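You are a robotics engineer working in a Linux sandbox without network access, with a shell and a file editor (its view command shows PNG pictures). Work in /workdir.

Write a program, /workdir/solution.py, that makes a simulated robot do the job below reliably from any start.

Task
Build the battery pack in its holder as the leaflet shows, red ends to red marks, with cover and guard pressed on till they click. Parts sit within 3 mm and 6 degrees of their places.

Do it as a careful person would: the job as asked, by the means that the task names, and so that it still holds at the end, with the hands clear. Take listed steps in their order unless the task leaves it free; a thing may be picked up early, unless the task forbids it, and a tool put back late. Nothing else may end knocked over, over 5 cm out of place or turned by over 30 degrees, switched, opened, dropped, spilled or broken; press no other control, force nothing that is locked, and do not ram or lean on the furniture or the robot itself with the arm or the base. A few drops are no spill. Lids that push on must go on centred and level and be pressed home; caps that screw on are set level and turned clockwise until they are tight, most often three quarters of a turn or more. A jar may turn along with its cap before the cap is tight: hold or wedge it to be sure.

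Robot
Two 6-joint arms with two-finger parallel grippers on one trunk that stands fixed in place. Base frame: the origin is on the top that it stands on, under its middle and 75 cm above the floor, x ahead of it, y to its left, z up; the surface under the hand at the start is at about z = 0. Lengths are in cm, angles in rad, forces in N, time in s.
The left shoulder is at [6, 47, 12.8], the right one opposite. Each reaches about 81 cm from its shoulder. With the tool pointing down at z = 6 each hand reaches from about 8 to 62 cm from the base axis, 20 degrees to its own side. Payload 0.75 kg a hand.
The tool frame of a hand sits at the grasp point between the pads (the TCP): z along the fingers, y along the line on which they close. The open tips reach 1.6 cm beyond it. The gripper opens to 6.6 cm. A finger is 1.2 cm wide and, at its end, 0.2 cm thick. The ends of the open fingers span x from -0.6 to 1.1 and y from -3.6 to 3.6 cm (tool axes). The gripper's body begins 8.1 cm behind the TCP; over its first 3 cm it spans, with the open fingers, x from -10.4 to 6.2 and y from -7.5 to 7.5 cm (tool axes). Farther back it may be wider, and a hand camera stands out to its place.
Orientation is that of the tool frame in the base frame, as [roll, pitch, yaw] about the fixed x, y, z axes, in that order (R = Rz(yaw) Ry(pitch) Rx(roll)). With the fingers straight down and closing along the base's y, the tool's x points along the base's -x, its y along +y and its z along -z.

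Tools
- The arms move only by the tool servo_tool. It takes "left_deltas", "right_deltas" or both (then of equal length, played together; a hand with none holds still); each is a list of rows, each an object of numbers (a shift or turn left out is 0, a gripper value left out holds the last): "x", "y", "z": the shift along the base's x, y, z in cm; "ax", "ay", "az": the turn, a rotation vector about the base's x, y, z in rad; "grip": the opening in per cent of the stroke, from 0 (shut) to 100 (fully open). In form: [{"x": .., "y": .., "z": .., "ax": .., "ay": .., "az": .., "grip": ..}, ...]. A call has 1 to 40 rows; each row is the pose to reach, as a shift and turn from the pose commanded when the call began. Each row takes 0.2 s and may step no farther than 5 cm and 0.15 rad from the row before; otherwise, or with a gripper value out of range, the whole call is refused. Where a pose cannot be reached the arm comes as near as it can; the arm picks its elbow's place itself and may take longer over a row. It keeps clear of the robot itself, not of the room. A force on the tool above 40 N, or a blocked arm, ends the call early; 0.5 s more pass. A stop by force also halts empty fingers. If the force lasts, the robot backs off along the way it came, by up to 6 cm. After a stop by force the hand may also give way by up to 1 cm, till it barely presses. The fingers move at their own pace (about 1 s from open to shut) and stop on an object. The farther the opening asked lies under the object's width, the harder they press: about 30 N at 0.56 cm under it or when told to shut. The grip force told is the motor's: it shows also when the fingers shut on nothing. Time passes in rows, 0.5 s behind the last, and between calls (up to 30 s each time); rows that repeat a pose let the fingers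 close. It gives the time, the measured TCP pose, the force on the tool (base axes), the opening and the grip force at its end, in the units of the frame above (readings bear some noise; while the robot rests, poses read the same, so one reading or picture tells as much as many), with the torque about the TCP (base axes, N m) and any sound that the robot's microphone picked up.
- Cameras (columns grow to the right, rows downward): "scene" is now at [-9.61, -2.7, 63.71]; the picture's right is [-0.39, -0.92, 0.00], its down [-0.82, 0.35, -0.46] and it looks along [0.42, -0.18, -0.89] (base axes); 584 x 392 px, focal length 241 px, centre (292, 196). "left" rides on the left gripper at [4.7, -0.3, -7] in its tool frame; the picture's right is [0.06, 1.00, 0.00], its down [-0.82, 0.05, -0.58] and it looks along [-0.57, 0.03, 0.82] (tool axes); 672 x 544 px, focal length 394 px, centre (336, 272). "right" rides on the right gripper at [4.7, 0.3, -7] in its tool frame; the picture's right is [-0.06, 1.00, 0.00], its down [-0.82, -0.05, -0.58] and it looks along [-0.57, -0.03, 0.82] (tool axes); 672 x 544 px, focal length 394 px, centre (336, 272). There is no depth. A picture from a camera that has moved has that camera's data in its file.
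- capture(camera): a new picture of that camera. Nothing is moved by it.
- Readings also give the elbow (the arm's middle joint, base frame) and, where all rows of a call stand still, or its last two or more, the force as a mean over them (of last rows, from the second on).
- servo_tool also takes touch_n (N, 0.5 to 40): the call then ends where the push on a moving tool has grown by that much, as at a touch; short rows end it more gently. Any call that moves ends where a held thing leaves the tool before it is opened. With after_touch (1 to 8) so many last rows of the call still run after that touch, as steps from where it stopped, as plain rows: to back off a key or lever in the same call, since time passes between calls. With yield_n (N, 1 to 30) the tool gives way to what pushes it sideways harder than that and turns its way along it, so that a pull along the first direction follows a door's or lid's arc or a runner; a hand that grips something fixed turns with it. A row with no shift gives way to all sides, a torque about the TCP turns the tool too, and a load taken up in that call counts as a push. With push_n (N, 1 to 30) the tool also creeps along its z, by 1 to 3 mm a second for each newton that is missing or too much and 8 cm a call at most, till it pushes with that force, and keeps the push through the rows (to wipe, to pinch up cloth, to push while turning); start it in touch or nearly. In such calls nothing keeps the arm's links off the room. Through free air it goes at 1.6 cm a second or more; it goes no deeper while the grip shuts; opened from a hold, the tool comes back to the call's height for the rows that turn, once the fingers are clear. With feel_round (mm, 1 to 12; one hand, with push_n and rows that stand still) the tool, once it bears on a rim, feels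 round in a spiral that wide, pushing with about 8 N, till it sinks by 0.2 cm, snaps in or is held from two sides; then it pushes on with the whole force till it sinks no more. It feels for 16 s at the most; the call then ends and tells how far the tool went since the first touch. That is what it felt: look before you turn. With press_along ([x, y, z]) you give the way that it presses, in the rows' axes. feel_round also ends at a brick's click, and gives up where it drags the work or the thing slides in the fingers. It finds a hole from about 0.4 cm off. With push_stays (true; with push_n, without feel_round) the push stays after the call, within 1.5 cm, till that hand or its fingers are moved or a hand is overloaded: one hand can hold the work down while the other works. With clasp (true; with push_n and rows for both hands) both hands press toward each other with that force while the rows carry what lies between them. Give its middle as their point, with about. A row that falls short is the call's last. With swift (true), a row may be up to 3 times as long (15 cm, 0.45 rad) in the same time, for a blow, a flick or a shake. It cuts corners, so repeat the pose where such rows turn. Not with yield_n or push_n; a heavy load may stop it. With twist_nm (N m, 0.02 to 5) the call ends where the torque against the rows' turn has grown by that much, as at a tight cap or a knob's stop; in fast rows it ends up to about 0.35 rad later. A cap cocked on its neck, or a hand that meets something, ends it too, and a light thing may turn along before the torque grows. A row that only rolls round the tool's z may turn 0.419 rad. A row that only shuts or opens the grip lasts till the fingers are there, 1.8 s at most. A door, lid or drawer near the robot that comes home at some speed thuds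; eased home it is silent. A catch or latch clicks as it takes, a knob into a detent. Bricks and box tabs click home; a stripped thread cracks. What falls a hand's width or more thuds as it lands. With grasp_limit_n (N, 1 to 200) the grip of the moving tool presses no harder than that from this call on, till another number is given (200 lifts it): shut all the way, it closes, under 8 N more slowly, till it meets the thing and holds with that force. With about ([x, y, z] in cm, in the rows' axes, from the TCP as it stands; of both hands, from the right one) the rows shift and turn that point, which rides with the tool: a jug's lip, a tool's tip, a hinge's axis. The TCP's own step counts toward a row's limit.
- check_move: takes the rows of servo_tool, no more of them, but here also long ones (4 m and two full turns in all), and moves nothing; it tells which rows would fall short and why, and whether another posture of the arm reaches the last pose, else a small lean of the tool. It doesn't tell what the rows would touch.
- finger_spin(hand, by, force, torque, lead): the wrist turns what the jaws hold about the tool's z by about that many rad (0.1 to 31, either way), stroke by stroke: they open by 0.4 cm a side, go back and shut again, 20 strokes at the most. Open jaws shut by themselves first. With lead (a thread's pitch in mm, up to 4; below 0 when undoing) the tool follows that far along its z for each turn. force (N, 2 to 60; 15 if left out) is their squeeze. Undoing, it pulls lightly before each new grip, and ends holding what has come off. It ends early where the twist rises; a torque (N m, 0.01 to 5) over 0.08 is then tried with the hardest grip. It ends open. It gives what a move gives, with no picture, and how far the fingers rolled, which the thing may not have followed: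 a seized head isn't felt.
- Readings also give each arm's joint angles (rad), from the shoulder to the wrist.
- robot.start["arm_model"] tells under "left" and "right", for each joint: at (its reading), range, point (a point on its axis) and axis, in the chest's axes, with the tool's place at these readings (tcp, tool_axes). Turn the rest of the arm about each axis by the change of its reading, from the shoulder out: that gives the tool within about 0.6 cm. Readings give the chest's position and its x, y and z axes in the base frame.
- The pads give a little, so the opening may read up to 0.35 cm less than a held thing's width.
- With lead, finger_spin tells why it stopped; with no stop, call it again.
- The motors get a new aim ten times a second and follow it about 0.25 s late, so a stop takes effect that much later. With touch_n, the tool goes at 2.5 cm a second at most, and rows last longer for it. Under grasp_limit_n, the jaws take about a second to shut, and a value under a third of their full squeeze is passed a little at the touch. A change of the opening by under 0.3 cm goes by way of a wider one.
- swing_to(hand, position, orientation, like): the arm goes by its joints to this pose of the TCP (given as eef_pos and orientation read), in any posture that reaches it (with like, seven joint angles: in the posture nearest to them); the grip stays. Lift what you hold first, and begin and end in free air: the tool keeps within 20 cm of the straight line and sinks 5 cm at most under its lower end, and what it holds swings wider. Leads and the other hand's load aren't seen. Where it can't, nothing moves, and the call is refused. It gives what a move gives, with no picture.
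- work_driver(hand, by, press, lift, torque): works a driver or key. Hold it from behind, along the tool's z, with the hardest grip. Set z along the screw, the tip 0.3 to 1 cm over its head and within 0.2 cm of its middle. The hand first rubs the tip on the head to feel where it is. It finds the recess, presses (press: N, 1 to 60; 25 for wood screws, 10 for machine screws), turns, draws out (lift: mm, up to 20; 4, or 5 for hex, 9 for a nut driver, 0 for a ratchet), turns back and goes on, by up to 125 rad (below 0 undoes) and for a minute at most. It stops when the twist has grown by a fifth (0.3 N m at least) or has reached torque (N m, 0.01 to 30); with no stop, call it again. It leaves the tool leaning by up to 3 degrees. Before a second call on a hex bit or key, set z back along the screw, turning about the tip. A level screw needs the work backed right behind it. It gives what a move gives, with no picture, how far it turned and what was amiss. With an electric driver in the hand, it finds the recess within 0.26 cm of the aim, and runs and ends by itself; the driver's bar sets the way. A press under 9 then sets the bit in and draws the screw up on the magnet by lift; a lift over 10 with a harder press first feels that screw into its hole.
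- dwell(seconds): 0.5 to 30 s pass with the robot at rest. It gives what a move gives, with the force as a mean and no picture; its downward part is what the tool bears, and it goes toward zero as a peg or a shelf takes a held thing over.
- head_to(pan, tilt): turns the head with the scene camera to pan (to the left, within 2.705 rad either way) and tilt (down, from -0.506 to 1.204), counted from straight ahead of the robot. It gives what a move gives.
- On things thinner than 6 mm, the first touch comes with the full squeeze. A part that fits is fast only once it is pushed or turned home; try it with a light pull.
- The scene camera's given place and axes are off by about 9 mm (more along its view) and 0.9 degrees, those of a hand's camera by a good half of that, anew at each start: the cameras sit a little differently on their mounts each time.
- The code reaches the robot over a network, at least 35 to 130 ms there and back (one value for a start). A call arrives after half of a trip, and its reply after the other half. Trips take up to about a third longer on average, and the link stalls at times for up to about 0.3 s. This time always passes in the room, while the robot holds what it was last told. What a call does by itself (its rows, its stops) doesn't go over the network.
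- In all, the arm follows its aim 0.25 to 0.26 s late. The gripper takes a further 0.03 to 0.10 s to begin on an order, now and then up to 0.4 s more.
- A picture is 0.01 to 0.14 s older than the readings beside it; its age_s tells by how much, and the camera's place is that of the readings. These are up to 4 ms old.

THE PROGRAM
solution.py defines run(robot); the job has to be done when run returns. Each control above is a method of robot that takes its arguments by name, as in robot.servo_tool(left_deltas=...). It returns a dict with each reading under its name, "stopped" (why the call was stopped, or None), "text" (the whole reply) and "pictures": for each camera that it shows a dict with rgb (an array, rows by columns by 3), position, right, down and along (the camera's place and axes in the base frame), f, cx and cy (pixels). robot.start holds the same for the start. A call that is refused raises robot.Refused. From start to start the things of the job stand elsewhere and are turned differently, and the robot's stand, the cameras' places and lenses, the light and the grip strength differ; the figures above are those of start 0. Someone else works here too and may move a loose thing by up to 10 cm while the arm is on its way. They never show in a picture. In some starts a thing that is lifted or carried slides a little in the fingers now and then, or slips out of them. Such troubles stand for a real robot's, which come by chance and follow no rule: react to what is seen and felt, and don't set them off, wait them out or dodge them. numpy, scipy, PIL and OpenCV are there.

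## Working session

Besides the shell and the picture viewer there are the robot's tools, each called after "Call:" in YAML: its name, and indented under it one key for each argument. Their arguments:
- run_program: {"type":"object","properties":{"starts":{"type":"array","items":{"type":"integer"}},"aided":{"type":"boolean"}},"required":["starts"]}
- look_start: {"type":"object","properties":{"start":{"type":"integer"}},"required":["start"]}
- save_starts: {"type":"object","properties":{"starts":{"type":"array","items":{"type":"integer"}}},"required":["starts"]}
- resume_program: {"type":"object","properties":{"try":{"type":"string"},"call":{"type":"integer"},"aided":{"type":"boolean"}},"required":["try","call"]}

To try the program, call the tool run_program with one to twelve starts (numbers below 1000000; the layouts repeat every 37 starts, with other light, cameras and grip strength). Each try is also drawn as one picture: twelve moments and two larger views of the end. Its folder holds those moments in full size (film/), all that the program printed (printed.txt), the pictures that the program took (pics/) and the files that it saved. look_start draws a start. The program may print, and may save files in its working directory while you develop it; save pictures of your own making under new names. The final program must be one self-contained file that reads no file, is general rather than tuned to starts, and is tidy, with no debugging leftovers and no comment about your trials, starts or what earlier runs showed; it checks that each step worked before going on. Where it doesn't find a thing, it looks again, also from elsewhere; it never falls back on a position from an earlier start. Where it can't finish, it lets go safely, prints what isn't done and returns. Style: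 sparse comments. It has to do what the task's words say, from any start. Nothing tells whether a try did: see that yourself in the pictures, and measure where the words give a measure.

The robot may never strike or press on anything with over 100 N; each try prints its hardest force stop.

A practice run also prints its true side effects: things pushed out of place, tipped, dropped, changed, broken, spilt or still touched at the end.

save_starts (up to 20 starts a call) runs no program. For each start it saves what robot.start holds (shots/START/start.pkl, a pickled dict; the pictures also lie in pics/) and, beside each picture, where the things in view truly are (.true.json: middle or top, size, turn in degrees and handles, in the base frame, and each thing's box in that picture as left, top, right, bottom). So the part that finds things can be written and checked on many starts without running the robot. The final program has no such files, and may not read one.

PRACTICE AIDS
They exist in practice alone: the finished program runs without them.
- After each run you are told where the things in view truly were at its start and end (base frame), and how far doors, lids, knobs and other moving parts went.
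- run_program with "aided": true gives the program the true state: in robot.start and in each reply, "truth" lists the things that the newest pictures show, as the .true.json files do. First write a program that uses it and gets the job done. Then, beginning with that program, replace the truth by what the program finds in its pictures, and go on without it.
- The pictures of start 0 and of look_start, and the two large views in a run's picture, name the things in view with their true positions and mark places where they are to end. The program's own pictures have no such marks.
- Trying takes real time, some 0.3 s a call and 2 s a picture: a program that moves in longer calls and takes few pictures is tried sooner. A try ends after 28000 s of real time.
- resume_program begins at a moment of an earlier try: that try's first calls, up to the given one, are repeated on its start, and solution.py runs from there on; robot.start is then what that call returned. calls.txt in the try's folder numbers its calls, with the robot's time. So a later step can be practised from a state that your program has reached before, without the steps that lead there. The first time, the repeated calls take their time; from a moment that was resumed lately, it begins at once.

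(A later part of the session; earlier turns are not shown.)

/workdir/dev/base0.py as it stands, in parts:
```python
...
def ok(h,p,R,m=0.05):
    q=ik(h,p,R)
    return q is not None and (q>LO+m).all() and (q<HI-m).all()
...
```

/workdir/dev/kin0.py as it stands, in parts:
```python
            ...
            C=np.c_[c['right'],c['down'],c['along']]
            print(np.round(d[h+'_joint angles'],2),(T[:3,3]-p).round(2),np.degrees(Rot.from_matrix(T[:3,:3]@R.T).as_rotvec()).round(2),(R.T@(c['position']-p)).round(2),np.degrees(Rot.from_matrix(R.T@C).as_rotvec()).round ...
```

View /workdir/tmp/a.png

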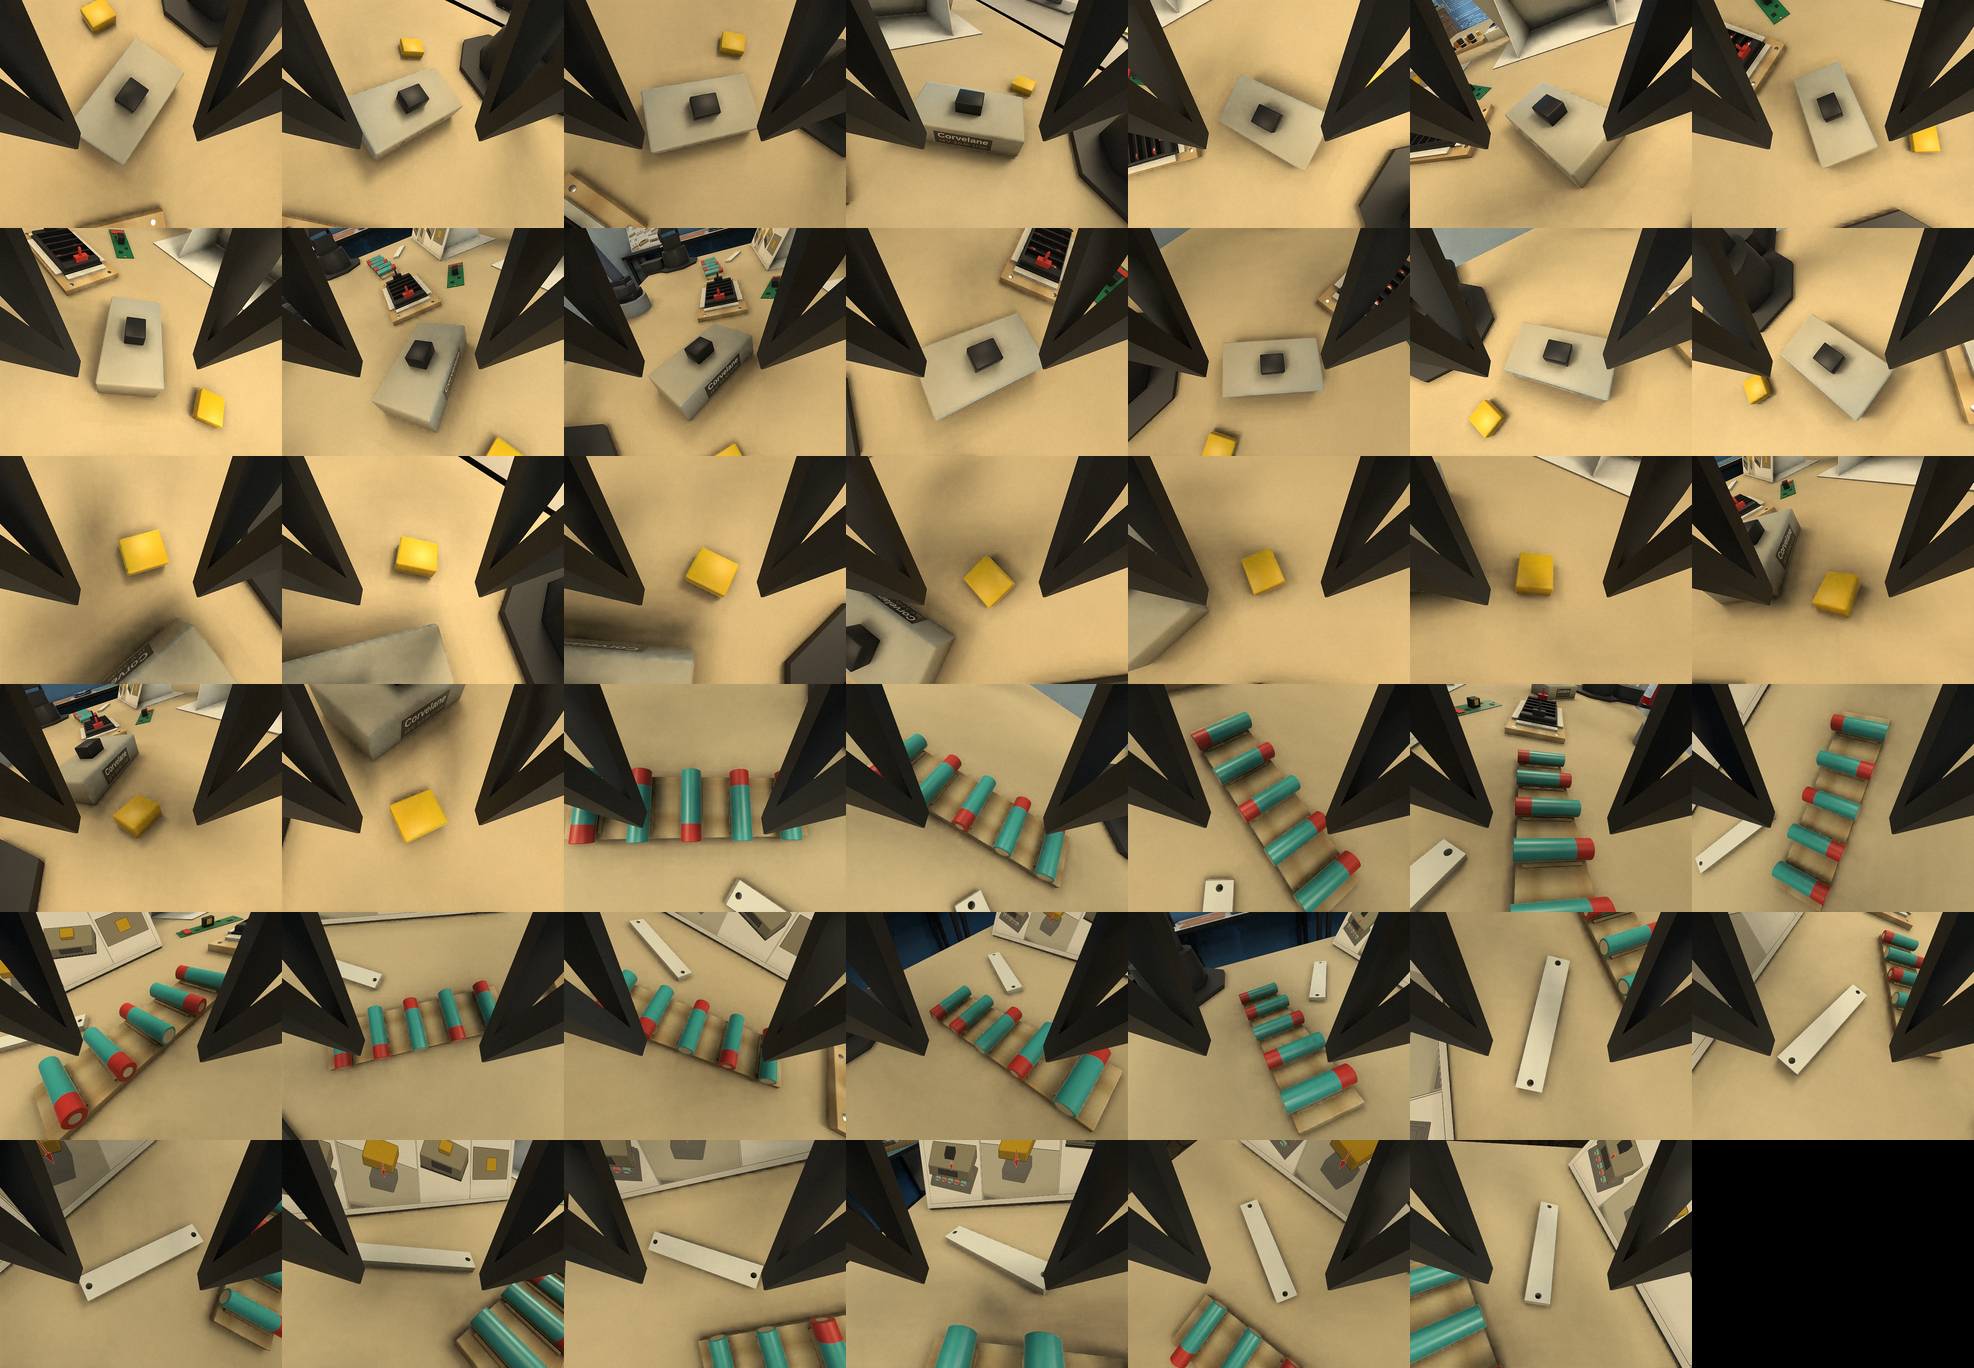

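```bash
cd /workdir && mkdir -p src && cat > src/a_geom.py <<'EOF'
"""Builds the battery pack: five cells, clamp, circuit board, cover and terminal guard.

Lengths are in cm. Poses are 4 x 4 matrices. Parts are found by colour and then measured by fitting
solid models to the edges in the hand cameras' pictures.
"""
import cv2
import numpy as np
from scipy import ndimage
from scipy.spatial.transform import Rotation

PI = np.pi


def turn(x=0.0, y=0.0, z=0.0):
    T = np.eye(4)
    T[:3, :3] = cv2.Rodrigues(np.array([x, y, z], float))[0]
    return T


def shift(x=0.0, y=0.0, z=0.0):
    T = np.eye(4)
    T[:3, 3] = x, y, z
    return T


def inv(T):
    U = np.eye(4)
    U[:3, :3] = T[:3, :3].T
    U[:3, 3] = -T[:3, :3].T @ T[:3, 3]
    return U


def to_pose(v):
    return shift(*v[:3]) @ turn(*v[3:])


def to_vector(T):
    return np.r_[T[:3, 3], Rotation.from_matrix(T[:3, :3]).as_rotvec()]


def gap(A, B):
    """Shift and rotation vector, in base axes, that lead from pose A to pose B."""
    return np.r_[B[:3, 3] - A[:3, 3], Rotation.from_matrix(B[:3, :3] @ A[:3, :3].T).as_rotvec()]


def moved(T, v):
    U = turn(*v[3:]) @ T
    U[:3, 3] = T[:3, 3] + v[:3]
    return U


def apply(T, points):
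    return np.asarray(points, float) @ T[:3, :3].T + T[:3, 3]


def flat(x, y, yaw, z=0.0):
    return shift(x, y, z) @ turn(z=yaw)


def yaw_of(T):
    return np.arctan2(T[1, 0], T[0, 0])


def wrap(angle, period=2 * PI):
    return (angle + period / 2) % period - period / 2


def norm(v):
    return np.linalg.norm(v, axis=-1)


def unit(v):
    return v / np.maximum(norm(v), 1e-9)[..., None]
EOF
cat > src/b_vision.py <<'EOF'


# ---------------------------------------------------------------- solid models

TABLE, BLACK, WHITE, WOOD, RED, TEAL, GREEN, GREY, YELLOW, STEEL, HOLE = range(11)
PAINT = np.array([(225, 188, 125), (42, 36, 30), (228, 208, 168), (215, 168, 100), (200, 55, 40), (60, 140, 115),
                  (45, 105, 55), (175, 155, 115), (235, 175, 25), (170, 155, 130), (70, 58, 40)], float)


def box(x, y, z, paint, bevel=0.0, axis=-1, edges=True):
    """A box, or with an axis the cylinder inside it. Each span is (low, high) or a half width."""
    spans = np.array([s if np.ndim(s) else (-s, s) for s in (x, y, z)], float)
    return spans[:, 0], spans[:, 1], paint, bevel, axis, edges


def disc(x, y, radius, z, paint, **more):
    return box((x - radius, x + radius), (y - radius, y + radius), z, paint, axis=2, **more)


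class Model:
    def __init__(self, solids, spacing=0.2):
        self.solids = solids
        self.low, self.high, self.paint, _, self.axis, _ = (np.array(c) for c in zip(*solids))
        rows = [r for s in solids if s[5] for r in self.edge_rows(s, spacing)]
        self.point, self.tangent, self.side_a, self.side_b, self.bevel, self.radius = (
            np.concatenate([np.broadcast_to(r[k], r[0].shape if k < 4 else len(r[0])) for r in rows]) for k in range(6))

    @staticmethod
    def edge_rows(solid, spacing):
        low, high, _, bevel, axis, _ = solid
        mid, half, e = (low + high) / 2, (high - low) / 2, np.eye(3)
        for i in range(3) if axis < 0 else [axis]:
            j, k = (i + 1) % 3, (i + 2) % 3
            count = int(2 * half[i] / spacing)
            line = mid + np.outer((np.arange(count) + 0.5) / max(count, 1) * 2 - 1, e[i] * (half[i] - bevel))
            for s in (-1, 1):
                if axis < 0:
                    for t in (-1, 1):
                        yield line + s * half[j] * e[j] + t * half[k] * e[k], e[i], s * e[j], t * e[k], bevel, 0.0
                    continue
                yield line, e[i], s * e[j], s * e[j], 0.0, s * half[j]
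                if s > 0 or half[i] > 0.1:
                    a = np.linspace(0, 2 * PI, max(16, int(2 * PI * half[j] / spacing)), endpoint=False)
                    out = np.outer(np.cos(a), e[j]) + np.outer(np.sin(a), e[k])
                    yield mid + s * half[i] * e[i] + half[j] * out, np.cross(e[i], out), out, s * e[i], bevel, 0.0

    def outline(self, eye):
        """The edge points as seen from eye: for sharp solids, and with their bevels."""
        ray = eye - self.point
        across = unit(np.cross(self.tangent, ray))
        sharp = self.point + across * self.radius[:, None]
        out = self.side_a + self.side_b
        crease = ((ray * self.side_a).sum(1) > 0) & ((ray * self.side_b).sum(1) > 0)
        bulge = np.where(crease[:, None], unit(out), across * np.sign((across * out).sum(1))[:, None])
        return sharp, sharp + (bulge - out) * self.bevel[:, None]

    def cast(self, eye, rays):
        """Depth, paint and face normal of the first hit of each ray."""
        rays = np.where(np.abs(rays) < 1e-9, 1e-9, rays)
        depth, paint, normal = np.full(len(rays), np.inf), np.zeros(len(rays), int), np.zeros((len(rays), 3))
        for low, high, colour, axis in zip(self.low, self.high, self.paint, self.axis):
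            t0, t1 = (low - eye) / rays, (high - eye) / rays
            enter, leave = np.minimum(t0, t1), np.maximum(t0, t1)
            hit = np.flatnonzero((enter.max(1) < leave.min(1)) & (leave.min(1) > 0) & (enter.max(1) < depth))
            if not len(hit):
                continue
            enter, leave, d = enter[hit], leave[hit], rays[hit]
            face = np.eye(3)[enter.argmax(1)] * -np.sign(d)
            t, good = enter.max(1), np.ones(len(hit), bool)
            if axis >= 0:
                keep = np.arange(3) != axis
                o, r = (eye - (low + high) / 2) * keep, (high - low)[(axis + 1) % 3] / 2
                a, b = ((d * keep) ** 2).sum(1), d @ o
                root = b * b - a * (o @ o - r * r)
                near, far = (-b - np.sqrt(np.abs(root))) / a, (-b + np.sqrt(np.abs(root))) / a
                t = np.maximum(near, enter[:, axis])
                good = (root > 0) & (t < np.minimum(far, leave[:, axis])) & (t < depth[hit])
                face = np.where((near > enter[:, axis])[:, None], (o + d * keep * t[:, None]) / r, face)
            hit = hit[good]
            depth[hit], paint[hit], normal[hit] = t[good], colour, face[good]
        return depth, paint, normal


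# ---------------------------------------------------------------- pictures

class View:
    """A picture with its camera pose; blind marks the pixels that show the hand's own fingers."""

    def __init__(self, picture, pose=None):
        self.rgb = np.asarray(picture['rgb'], np.float32)
        self.smooth = cv2.GaussianBlur(self.rgb, (0, 0), 0.7)
        self.f, self.centre = picture['f'], np.array([picture['cx'], picture['cy']]) - 0.5
        self.pose = pose
        if pose is None:
            self.pose = shift(*picture['position'])
            axes = np.column_stack([picture[k] for k in ('right', 'down', 'along')])
            self.pose[:3, :3] = Rotation.from_matrix(axes).as_matrix()
        self.blind = np.zeros(self.rgb.shape[:2], np.uint8)
        r, g, b = self.rgb[::4, ::4].reshape(-1, 3).T
        like_table = (r > 70) & (g > 0.7 * r) & (g < 1.02 * r) & (b > 0.4 * r) & (b < 0.88 * r)
        self.table = PAINT[TABLE]
        if like_table.sum() > 300:
            bright = like_table & (r >= np.percentile(r[like_table], 40))
            self.table = np.array([np.median(c[bright]) for c in (r, g, b)])

    def pixels(self, in_camera):
        return in_camera[..., :2] / np.maximum(in_camera[..., 2:], 1e-3) * self.f + self.centre

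    def project(self, points):
        return self.pixels(apply(inv(self.pose), points))

    def rays(self, uv):
        return np.concatenate([(uv - self.centre) / self.f, np.ones(uv.shape[:-1] + (1,))], -1)

    def sees(self, uv, margin=2):
        h, w = self.blind.shape
        u, v = np.round(np.clip(uv, -1, 9999)).astype(int).T
        inside = (u >= margin) & (u < w - margin) & (v >= margin) & (v < h - margin)
        return inside & (self.blind[np.clip(v, 0, h - 1), np.clip(u, 0, w - 1)] == 0)

    def colours(self, uv):
        uv = uv.astype(np.float32)
        return cv2.remap(self.smooth, uv[..., 0], uv[..., 1], cv2.INTER_LINEAR, borderMode=cv2.BORDER_REPLICATE)

    def expect(self, scene, uv):
        """Depth, paint and shaded colour that the scene, a list of (model, base pose), gives at these pixels."""
        rays = self.rays(uv)
        depth, paint, up = np.full(len(uv), np.inf), np.zeros(len(uv), int), np.ones(len(uv))
        for model, pose in scene:
            T = inv(pose) @ self.pose
            d, p, n = model.cast(T[:3, 3], rays @ T[:3, :3].T)
            nearer = d < depth
            depth[nearer], paint[nearer], up[nearer] = d[nearer], p[nearer], n[nearer] @ pose[2, :3]
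        shade = 0.62 + 0.38 * np.clip(up, 0, 1)
        return depth, paint, PAINT[paint] * shade[:, None] * self.table / PAINT[TABLE]


class Edges:
    """The edges of one model that should show in one view, with the colour step across each."""

    def __init__(self, view, model, pose, others=()):
        self.view = view
        T = inv(view.pose) @ pose
        sharp, exact = model.outline(inv(T)[:3, 3])
        p = apply(T, sharp)
        uv = view.pixels(p)
        along = view.pixels(p + 0.01 * model.tangent @ T[:3, :3].T) - uv
        normal = unit(along)[:, ::-1] * [1, -1]
        index = np.flatnonzero((p[:, 2] > 1) & (norm(along) * p[:, 2] > 0.002 * view.f)
                               & view.sees(uv + 3 * normal) & view.sees(uv - 3 * normal))
        scene = [(model, pose), *others]
        steps = np.array([-2.5, -0.4, 0.4, 2.5])
        probes = uv[index, None] + steps[:, None] * normal[index, None]
        depth, paint, colour = view.expect(scene, probes.reshape(-1, 2))
        depth, paint, colour = depth.reshape(-1, 4), paint.reshape(-1, 4), colour.reshape(-1, 4, 3)
        step = colour[:, 2] - colour[:, 1]
        shown = np.abs(depth[:, 1:3].min(1) - p[index, 2]) < 0.12 + 0.5 * np.abs(model.radius[index])
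        clean = (paint[:, 0] == paint[:, 1]) & (paint[:, 2] == paint[:, 3])
        keep = shown & clean & (norm(step) > 0.09 * norm(view.table))
        self.index = index[keep]
        self.points, self.normal, self.step = exact[self.index], normal[self.index], step[keep]
        self.sides, self.paints = colour[keep][:, 1:3], paint[keep][:, 1:3]
        self.target, self.weight = np.zeros(len(self.index)), np.zeros(len(self.index))

    def search(self, T, reach):
        """Looks along each edge's normal for the expected step; T is the model's pose in the camera."""
        if not len(self.points):
            return
        uv = self.view.pixels(apply(T, self.points))
        s = np.arange(-reach - 3, reach + 3.1, 0.5)
        line = uv[:, None] + s[:, None] * self.normal[:, None]
        side = self.normal[:, None, ::-1] * [1, -1]
        rgb = sum(self.view.colours(line + k * side) for k in (-1.2, 0, 1.2)) / 3
        slope = rgb[:, 7:-5] - rgb[:, 5:-7]
        rise = (slope * unit(self.step)[:, None]).sum(2)
        wide = rgb[:, 10:-2] - rgb[:, 2:-10]
        fits = (unit(wide) * unit(self.step)[:, None]).sum(2)
        wrong = (norm(rgb[:, 1:-11] - self.sides[:, :1]) + norm(rgb[:, 11:-1] - self.sides[:, 1:])) / norm(self.view.table)
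        s = s[6:-6]
        score = np.sqrt(np.maximum(rise, 0)) * np.exp(-wrong ** 2 / 0.5 - (s / reach) ** 2 * 0.7) * (fits > 0.35)
        score[:, 1:-1] *= (rise[:, 1:-1] >= rise[:, 2:]) & (rise[:, 1:-1] >= rise[:, :-2])
        score *= self.view.sees(line[:, 6:-6].reshape(-1, 2)).reshape(score.shape)
        best, rows = score[:, 1:-1].argmax(1) + 1, np.arange(len(uv))
        a, b, c = rise[rows, best - 1], rise[rows, best], rise[rows, best + 1]
        offset = s[best] + 0.25 * np.clip((c - a) / np.maximum(2 * b - a - c, 1e-6), -1, 1)
        self.target = (uv * self.normal).sum(1) + offset
        strong = b / norm(self.view.table)
        self.weight = (score[rows, best] > 0) * (b > 0.05 * norm(self.step)) * np.clip(strong / 0.06, 0, 1) ** 2

    def misses(self, T):
        return (self.view.pixels(apply(T, self.points)) * self.normal).sum(1) - self.target

    def slopes(self, T):
        """Derivative of the misses by a small motion of the model in its own frame."""
        p = apply(T, self.points)
        g = np.column_stack([self.normal, -(self.normal * p[:, :2]).sum(1) / p[:, 2]]) * self.view.f / p[:, 2:]
        g = g @ T[:3, :3]
        return np.column_stack([g, np.cross(self.points, g)])
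EOF
cat > dev/ba.py <<'EOF'
import sys,glob,pickle,json
exec(open('/workdir/src/a_geom.py').read()); exec(open('/workdir/src/b_vision.py').read())
from PIL import Image
np.set_printoptions(linewidth=200,suppress=True,precision=3)
def load(f):
    d=pickle.load(open(f,'rb')); h=list(d['pictures'])[0]
    v=View(d['pictures'][h]); v.d=d; v.h=h; v.name=f; v.pose0=v.pose.copy()
    return v
def static_mask(vs):
    for h in('left','right'):
        w=[v for v in vs if v.h==h]
        if not w: continue
        m=(np.percentile([v.rgb[...,0] for v in w],80,axis=0)<85).astype(np.uint8)
        m=cv2.morphologyEx(m,cv2.MORPH_OPEN,np.ones((5,5)))
        o=np.zeros_like(m)
        for c in cv2.findContours(m,cv2.RETR_EXTERNAL,cv2.CHAIN_APPROX_SIMPLE)[0]:
            if cv2.contourArea(c)>5000:
                o=cv2.fillConvexPoly(o,cv2.convexHull(c),1)
        o=cv2.dilate(o,np.ones((7,7)))
        for v in w: v.blind=o
def fit1(v,model,pose,reaches=(12,8,5,3,2),sig=(1.5,0.08),others=()):
    """refine camera pose"""
    for r in reaches:
        E=Edges(v,model,pose,others); T=inv(v.pose)@pose
        E.search(T,r)
        for it in range(4):
            m=E.misses(T);J=E.slopes(T);w=E.weight/(1+(m/(0.25*r))**2)**2
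            H=(J.T*w)@J+np.diag([1/sig[0]**2]*3+[1/sig[1]**2]*3)*2
            T=T@to_pose(-np.linalg.solve(H,(J.T*w)@m))
        v.pose=pose@inv(T)
    m=E.misses(T)
    return np.mean((np.abs(m)<1)&(E.weight>0)) if len(m) else 0,len(m)
def coarse(v,model,pose,R=50):
    # image-plane shift/rotation by colour match
    h,w=v.blind.shape
    uv=np.stack(np.meshgrid(np.arange(0,w,3.),np.arange(0,h,3.)),-1)
    d,p,c=v.expect([(model,pose)],uv.reshape(-1,2))
    c=c.reshape(*uv.shape[:2],3).astype('f4'); on=np.isfinite(d).reshape(uv.shape[:2]).astype('u1')
    on=cv2.dilate(on,np.ones((7,7)))
    img=v.smooth[::3,::3]; ok=(v.blind[::3,::3]==0)
    f=lambda a:np.dstack([a.mean(2)*0.6,(a[...,0]-a[...,1])/(a.mean(2)+30)*250,(a[...,1]-a[...,2])/(a.mean(2)+30)*250])
    img=f(img);c=f(c)
    ys,xs=np.nonzero(on); best=(1e9,)
    if len(ys)>2500: k=np.random.default_rng(0).choice(len(ys),2500,replace=False); ys,xs=ys[k],xs[k]
    cx,cy=xs.mean(),ys.mean()
    for a in np.radians([-6,-3,0,3,6]):
      X=cx+(xs-cx)*np.cos(a)-(ys-cy)*np.sin(a);Y=cy+(xs-cx)*np.sin(a)+(ys-cy)*np.cos(a)
      for dy in range(-R//3,R//3+1,2):
        for dx in range(-R//3,R//3+1,2):
            x=np.round(X+dx).astype(int);y=np.round(Y+dy).astype(int)
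            i=(x>=0)&(y>=0)&(x<img.shape[1])&(y<img.shape[0]); i[i]=ok[y[i],x[i]]
            if i.sum()<50: continue
            e=np.minimum(norm(img[y[i],x[i]]-c[ys[i],xs[i]]),70).mean()
            if e<best[0]: best=(e,a,dx,dy)
    _,a,dx,dy=best
    r0=unit(v.rays(np.array([cx,cy])*3)); r1=unit(v.rays(np.array([cx+dx,cy+dy])*3))
    v.pose=v.pose@inv(turn(*np.cross(r0,r1))@turn(*(r0*a)))
def draw(v,scene,s=2,allp=False,crop=True,g=0.6):
    im=(255*(np.clip(v.rgb,0,255)/255)**g).astype('u1'); im=cv2.resize(im,None,fx=s,fy=s,interpolation=cv2.INTER_CUBIC)
    P=[]
    for k,(model,pose) in enumerate(scene):
        E=Edges(v,model,pose,scene[:k]+scene[k+1:]);T=inv(v.pose)@pose;E.search(T,2)
        if not len(E.points): continue
        uv=v.pixels(apply(T,E.points)); m=E.misses(T)
        if allp:
            sh,ex=model.outline(inv(T)[:3,3]); p=apply(T,sh);u=v.pixels(p);d=v.expect(scene,u)[0]
            for q in v.pixels(apply(T,ex))[(d>p[:,2]-0.1)&v.sees(u)]: cv2.circle(im,tuple(np.round((q+.5)*s-.5).astype(int)),0,(255,255,0),-1)
        for q,e,w in zip(uv,m,E.weight):
            cv2.circle(im,tuple(np.round((q+.5)*s-.5).astype(int)),1,(0,255,0) if w>0 and abs(e)<1 else (0,80,255),-1)
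        P.append(uv)
    if crop and P:
        P=np.vstack(P)*s; lo=np.maximum(P.min(0)-20,0).astype(int);hi=(P.max(0)+20).astype(int)
        im=im[lo[1]:hi[1],lo[0]:hi[0]]
    return im[::-1,::-1]
def sheet(ims,out,cols=3,maxw=1900):
    w=max(i.shape[1] for i in ims);h=max(i.shape[0] for i in ims)
    W=np.zeros((h*((len(ims)+cols-1)//cols),w*cols,3),'u1')
    for k,i in enumerate(ims): W[(k//cols)*h:(k//cols)*h+i.shape[0],(k%cols)*w:(k%cols)*w+i.shape[1]]=i
    if W.shape[1]>maxw: W=cv2.resize(W,None,fx=maxw/W.shape[1],fy=maxw/W.shape[1],interpolation=cv2.INTER_AREA)
    Image.fromarray(W).save(out)
def bundle(vs,build,P,free,pose,reaches=(6,4,3,2,2),prior=0.3,show=True):
    P=dict(P)
    for r in reaches:
        M=build(P); Ms=[]
        for k in free:
            for eps in(1e-5,-1e-5):
                m=build({**P,k:P[k]+eps})
                if len(m.point)==len(M.point): break
            Ms.append((m,eps))
        Es=[];
        for v in vs:
            E=Edges(v,M,pose);T=inv(v.pose)@pose;E.search(T,r)
            if len(E.points)<20: continue
            eye=inv(T)[:3,3]; u0=(v.pixels(apply(T,E.points))*E.normal).sum(1)
            K=np.column_stack([((v.pixels(apply(T,m.outline(eye)[1][E.index]))*E.normal).sum(1)-u0)/eps for m,eps in Ms])
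            Es.append([v,E,T,K])
        dp=np.zeros(len(free))
        for it in range(6):
            S=np.eye(len(free))/prior**2; g=S@dp; back=[]
            for v,E,T,K in Es:
                m=E.misses(T)+K@dp;J=E.slopes(T);w=E.weight/(1+(m/(0.35*r))**2)**2
                Hi=np.linalg.inv((J.T*w)@J+np.eye(6)*0.1);B=(J.T*w)@K;a=(J.T*w)@m
                S+=(K.T*w)@K-B.T@Hi@B; g+=(K.T*w)@m-B.T@Hi@a; back.append((Hi,B,a))
            d=-np.linalg.solve(S,g); dp+=d
            for e,(Hi,B,a) in zip(Es,back): e[2]=e[2]@to_pose(-Hi@(a+B@d))
        ms=np.concatenate([np.abs(E.misses(T)+K@dp)[E.weight>0] for v,E,T,K in Es])
        for v,E,T,K in Es: v.pose=pose@inv(T)
        for k,x in zip(free,dp): P[k]+=x
        if show: print('reach',r,'median',np.median(ms).round(3),'inl',np.mean(ms<1).round(3),len(ms))
    sd=np.sqrt(np.diag(np.linalg.inv(S)))
    print(' '.join(f'{k}={P[k]:.3f}({s:.3f})' for k,s in zip(free,sd)))
    return P
EOF
cat > dev/ba_case.py <<'EOF'
exec(open('/workdir/dev/ba.py').read())
def build(p):
    g=type('P',(),p)
    S=[box(g.px,g.py,(g.z0,1.2),WOOD),box(g.fx,7.1,(1.2,g.fz),BLACK)]
    for s in(-1,1):
        o=lambda a,b:tuple(sorted((s*a,s*b)))
        S+=[box(o(g.sx0,g.sx1),g.sy,(1.2,g.sz),WHITE),box(g.ex,o(g.ey0,g.ey1),(1.2,g.sz),WHITE),
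            box(o(g.ix,g.wx),g.wy,(g.fz,g.wz),BLACK),box(g.ix,o(2.5*g.pitch-g.dv,g.wy),(g.fz,g.wz),BLACK),
            box(g.bx,o(g.b0,g.b1),(g.wz,g.bz),RED if s<0 else BLACK),disc(0,s*g.piny,g.pinr,(g.bz,g.pinz),RED if s<0 else BLACK)]
        for t in(-1,1): S.append(disc(t*g.scx,s*g.scy,g.scr,(1.2,1.2+g.scz),STEEL))
    for k in range(5):
        S.append(disc(g.mx*(-1)**k,(k-2)*g.pitch,g.mr,(g.fz,g.mz),RED))
        if k<4: S.append(box(g.ix,((k-1.5)*g.pitch-g.dv,(k-1.5)*g.pitch+g.dv),(g.fz,g.wz),BLACK))
    return Model(S)
P=dict(px=5.9,py=9.7,z0=0,fx=3.9,fz=1.6,sx0=3.95,sx1=4.95,sy=5.7,sz=1.6,ex=3.9,ey0=7.15,ey1=8.15,ix=3.35,wx=3.6,wy=6.8,wz=2.6,pitch=2.25,dv=0.12,bx=1.1,b0=5.8,b1=6.6,bz=3.6,piny=6.2,pinr=.25,pinz=5.2,scx=4.9,scy=8.9,scr=.35,scz=.03,mx=2.3,mr=.7,mz=1.63)
if __name__=='__main__':
    vs=[load(f) for f in sorted(glob.glob('/workdir/runs/005_start1/case_*.pkl'))]
    static_mask(vs); pose=shift(27,-4,0); M=build(P)
    for v in vs:
        coarse(v,M,pose,60); print(v.name[-14:],fit1(v,M,pose),gap(v.pose0,v.pose)) if v in vs[::6] else fit1(v,M,pose)
    pickle.dump([v.pose for v in vs],open('/workdir/tmp/case_poses.pk','wb'))
    sheet([draw(v,[(M,pose)],2,True) for v in (vs[5],vs[15],vs[20],vs[18])],'/workdir/tmp/a.png',2)
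EOF
time python3 dev/ba_case.py
```

```text
ase_left00.pkl (np.float64(0.3124128312412831), 717) [ 0.242 -0.133 -0.358 -0.002  0.018 -0.005]
ase_left06.pkl (np.float64(0.4049586776859504), 847) [-0.365  0.681 -0.948 -0.081  0.003  0.002]
ase_left12.pkl (np.float64(0.3779342723004695), 852) [ 1.662  0.244 -0.489 -0.045  0.089 -0.003]
ase_left18.pkl (np.float64(0.3328690807799443), 718) [-0.371  0.763 -0.177 -0.05   0.011 -0.009]
se_right00.pkl (np.float64(0.4082624544349939), 823) [ 1.61  -0.006  1.09   0.039  0.121 -0.049]
se_right06.pkl (np.float64(0.42565266742338254), 881) [ 0.169 -0.26  -0.562  0.028  0.048 -0.029]
se_right12.pkl (np.float64(0.35751840168243953), 951) [ 0.233 -0.445 -1.312  0.072  0.07  -0.04 ]
se_right18.pkl (np.float64(0.4629898403483309), 689) [-0.257 -0.504  0.028  0.065  0.03  -0.043]
real	0m54.614s
user	0m53.730s
sys	0m0.776s
```

View /workdir/tmp/a.png

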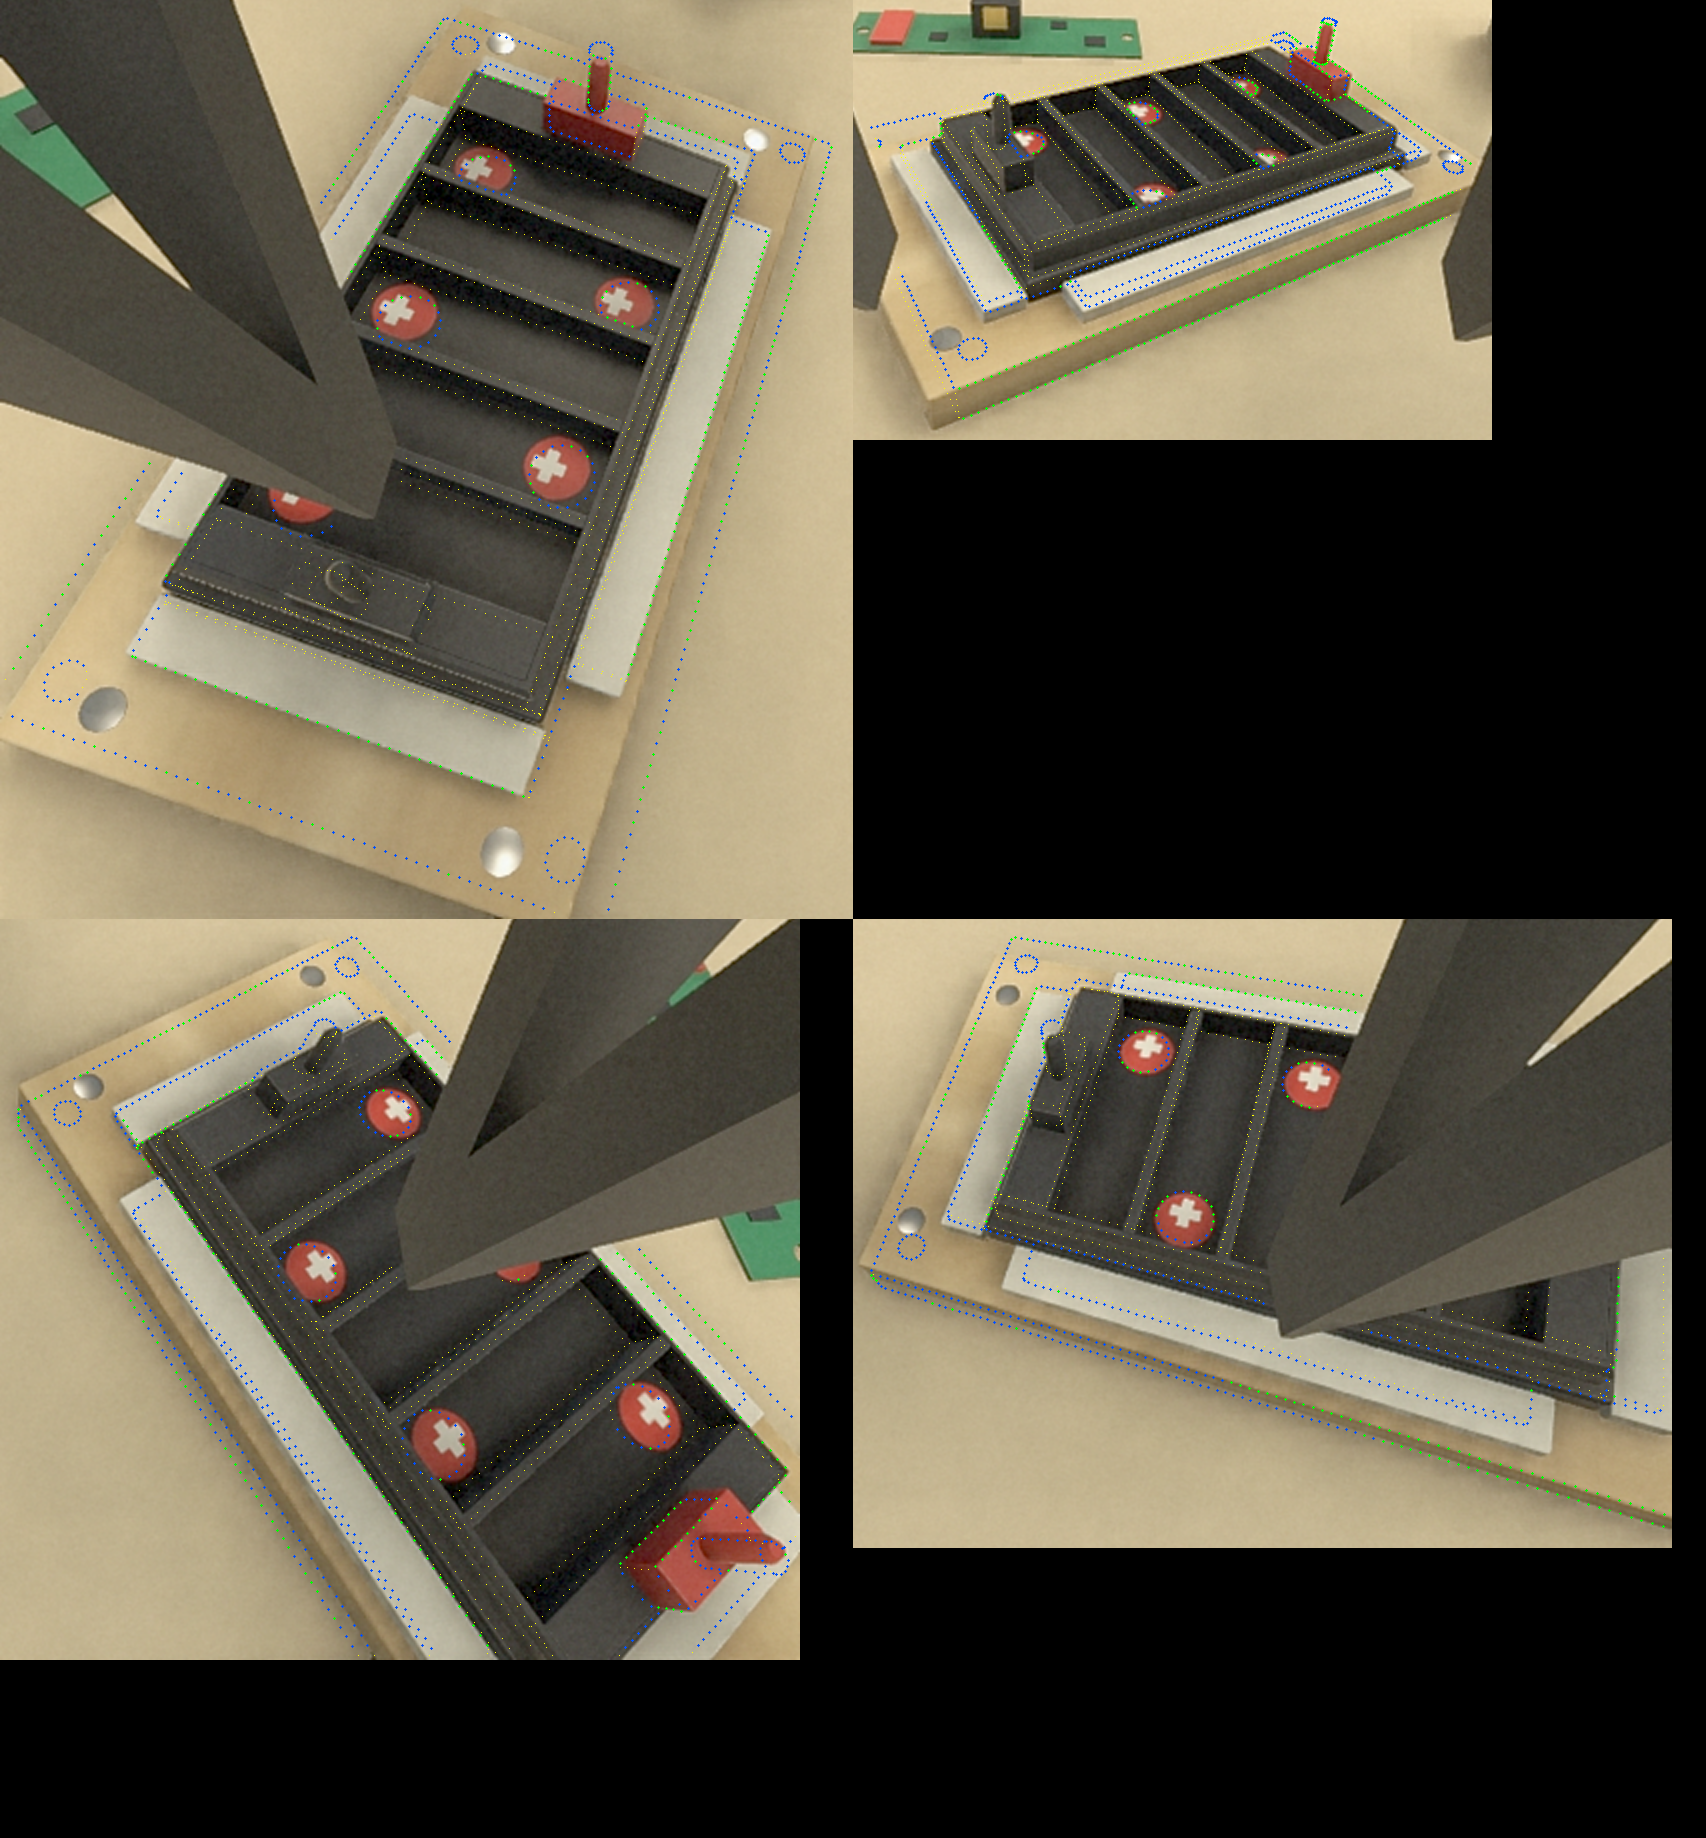

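```bash
cd /workdir && cat > dev/ba_case2.py <<'EOF'
__name__='x'
exec(open('/workdir/dev/ba_case.py').read())
vs=[load(f) for f in sorted(glob.glob('/workdir/runs/005_start1/case_*.pkl'))]
static_mask(vs); pose=shift(27,-4,0)
for v,T in zip(vs,pickle.load(open('/workdir/tmp/case_poses.pk','rb'))): v.pose=T
P.update(scx=4.3,scy=9.1,px=5.5,py=9.9,sx1=5.15,sy=5.9,ex=3.8,ey1=8.35,bx=1.2,b0=5.7,b1=6.6)
free='px py fx fz sx0 sx1 sy sz ex ey0 ey1 wx wy wz pitch bx b0 b1 bz piny pinr pinz scx scy scr scz mx mr mz'.split()
P=bundle(vs,build,P,free,pose,(10,8,6,4))
M=build(P)
for v in vs: fit1(v,M,pose)
P=bundle(vs,build,P,free,pose,(4,3,2,2))
M=build(P)
print([round(fit1(v,M,pose,(2,))[0],2) for v in vs])
pickle.dump([v.pose for v in vs],open('/workdir/tmp/case_poses2.pk','wb'));pickle.dump(P,open('/workdir/tmp/case_P.pk','wb'))
sheet([draw(v,[(M,pose)],2.5,True) for v in (vs[44],vs[39])],'/workdir/tmp/a.png',2)
EOF
time python3 dev/ba_case2.py
```

```text
Traceback (most recent call last):
  File "/workdir/dev/ba_case2.py", line 8, in <module>
    P=bundle(vs,build,P,free,pose,(10,8,6,4))
  File "<string>", line 95, in bundle
IndexError: index 3957 is out of bounds for axis 0 with size 3957

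real	0m2.072s
user	0m1.673s
sys	0m0.584s
```

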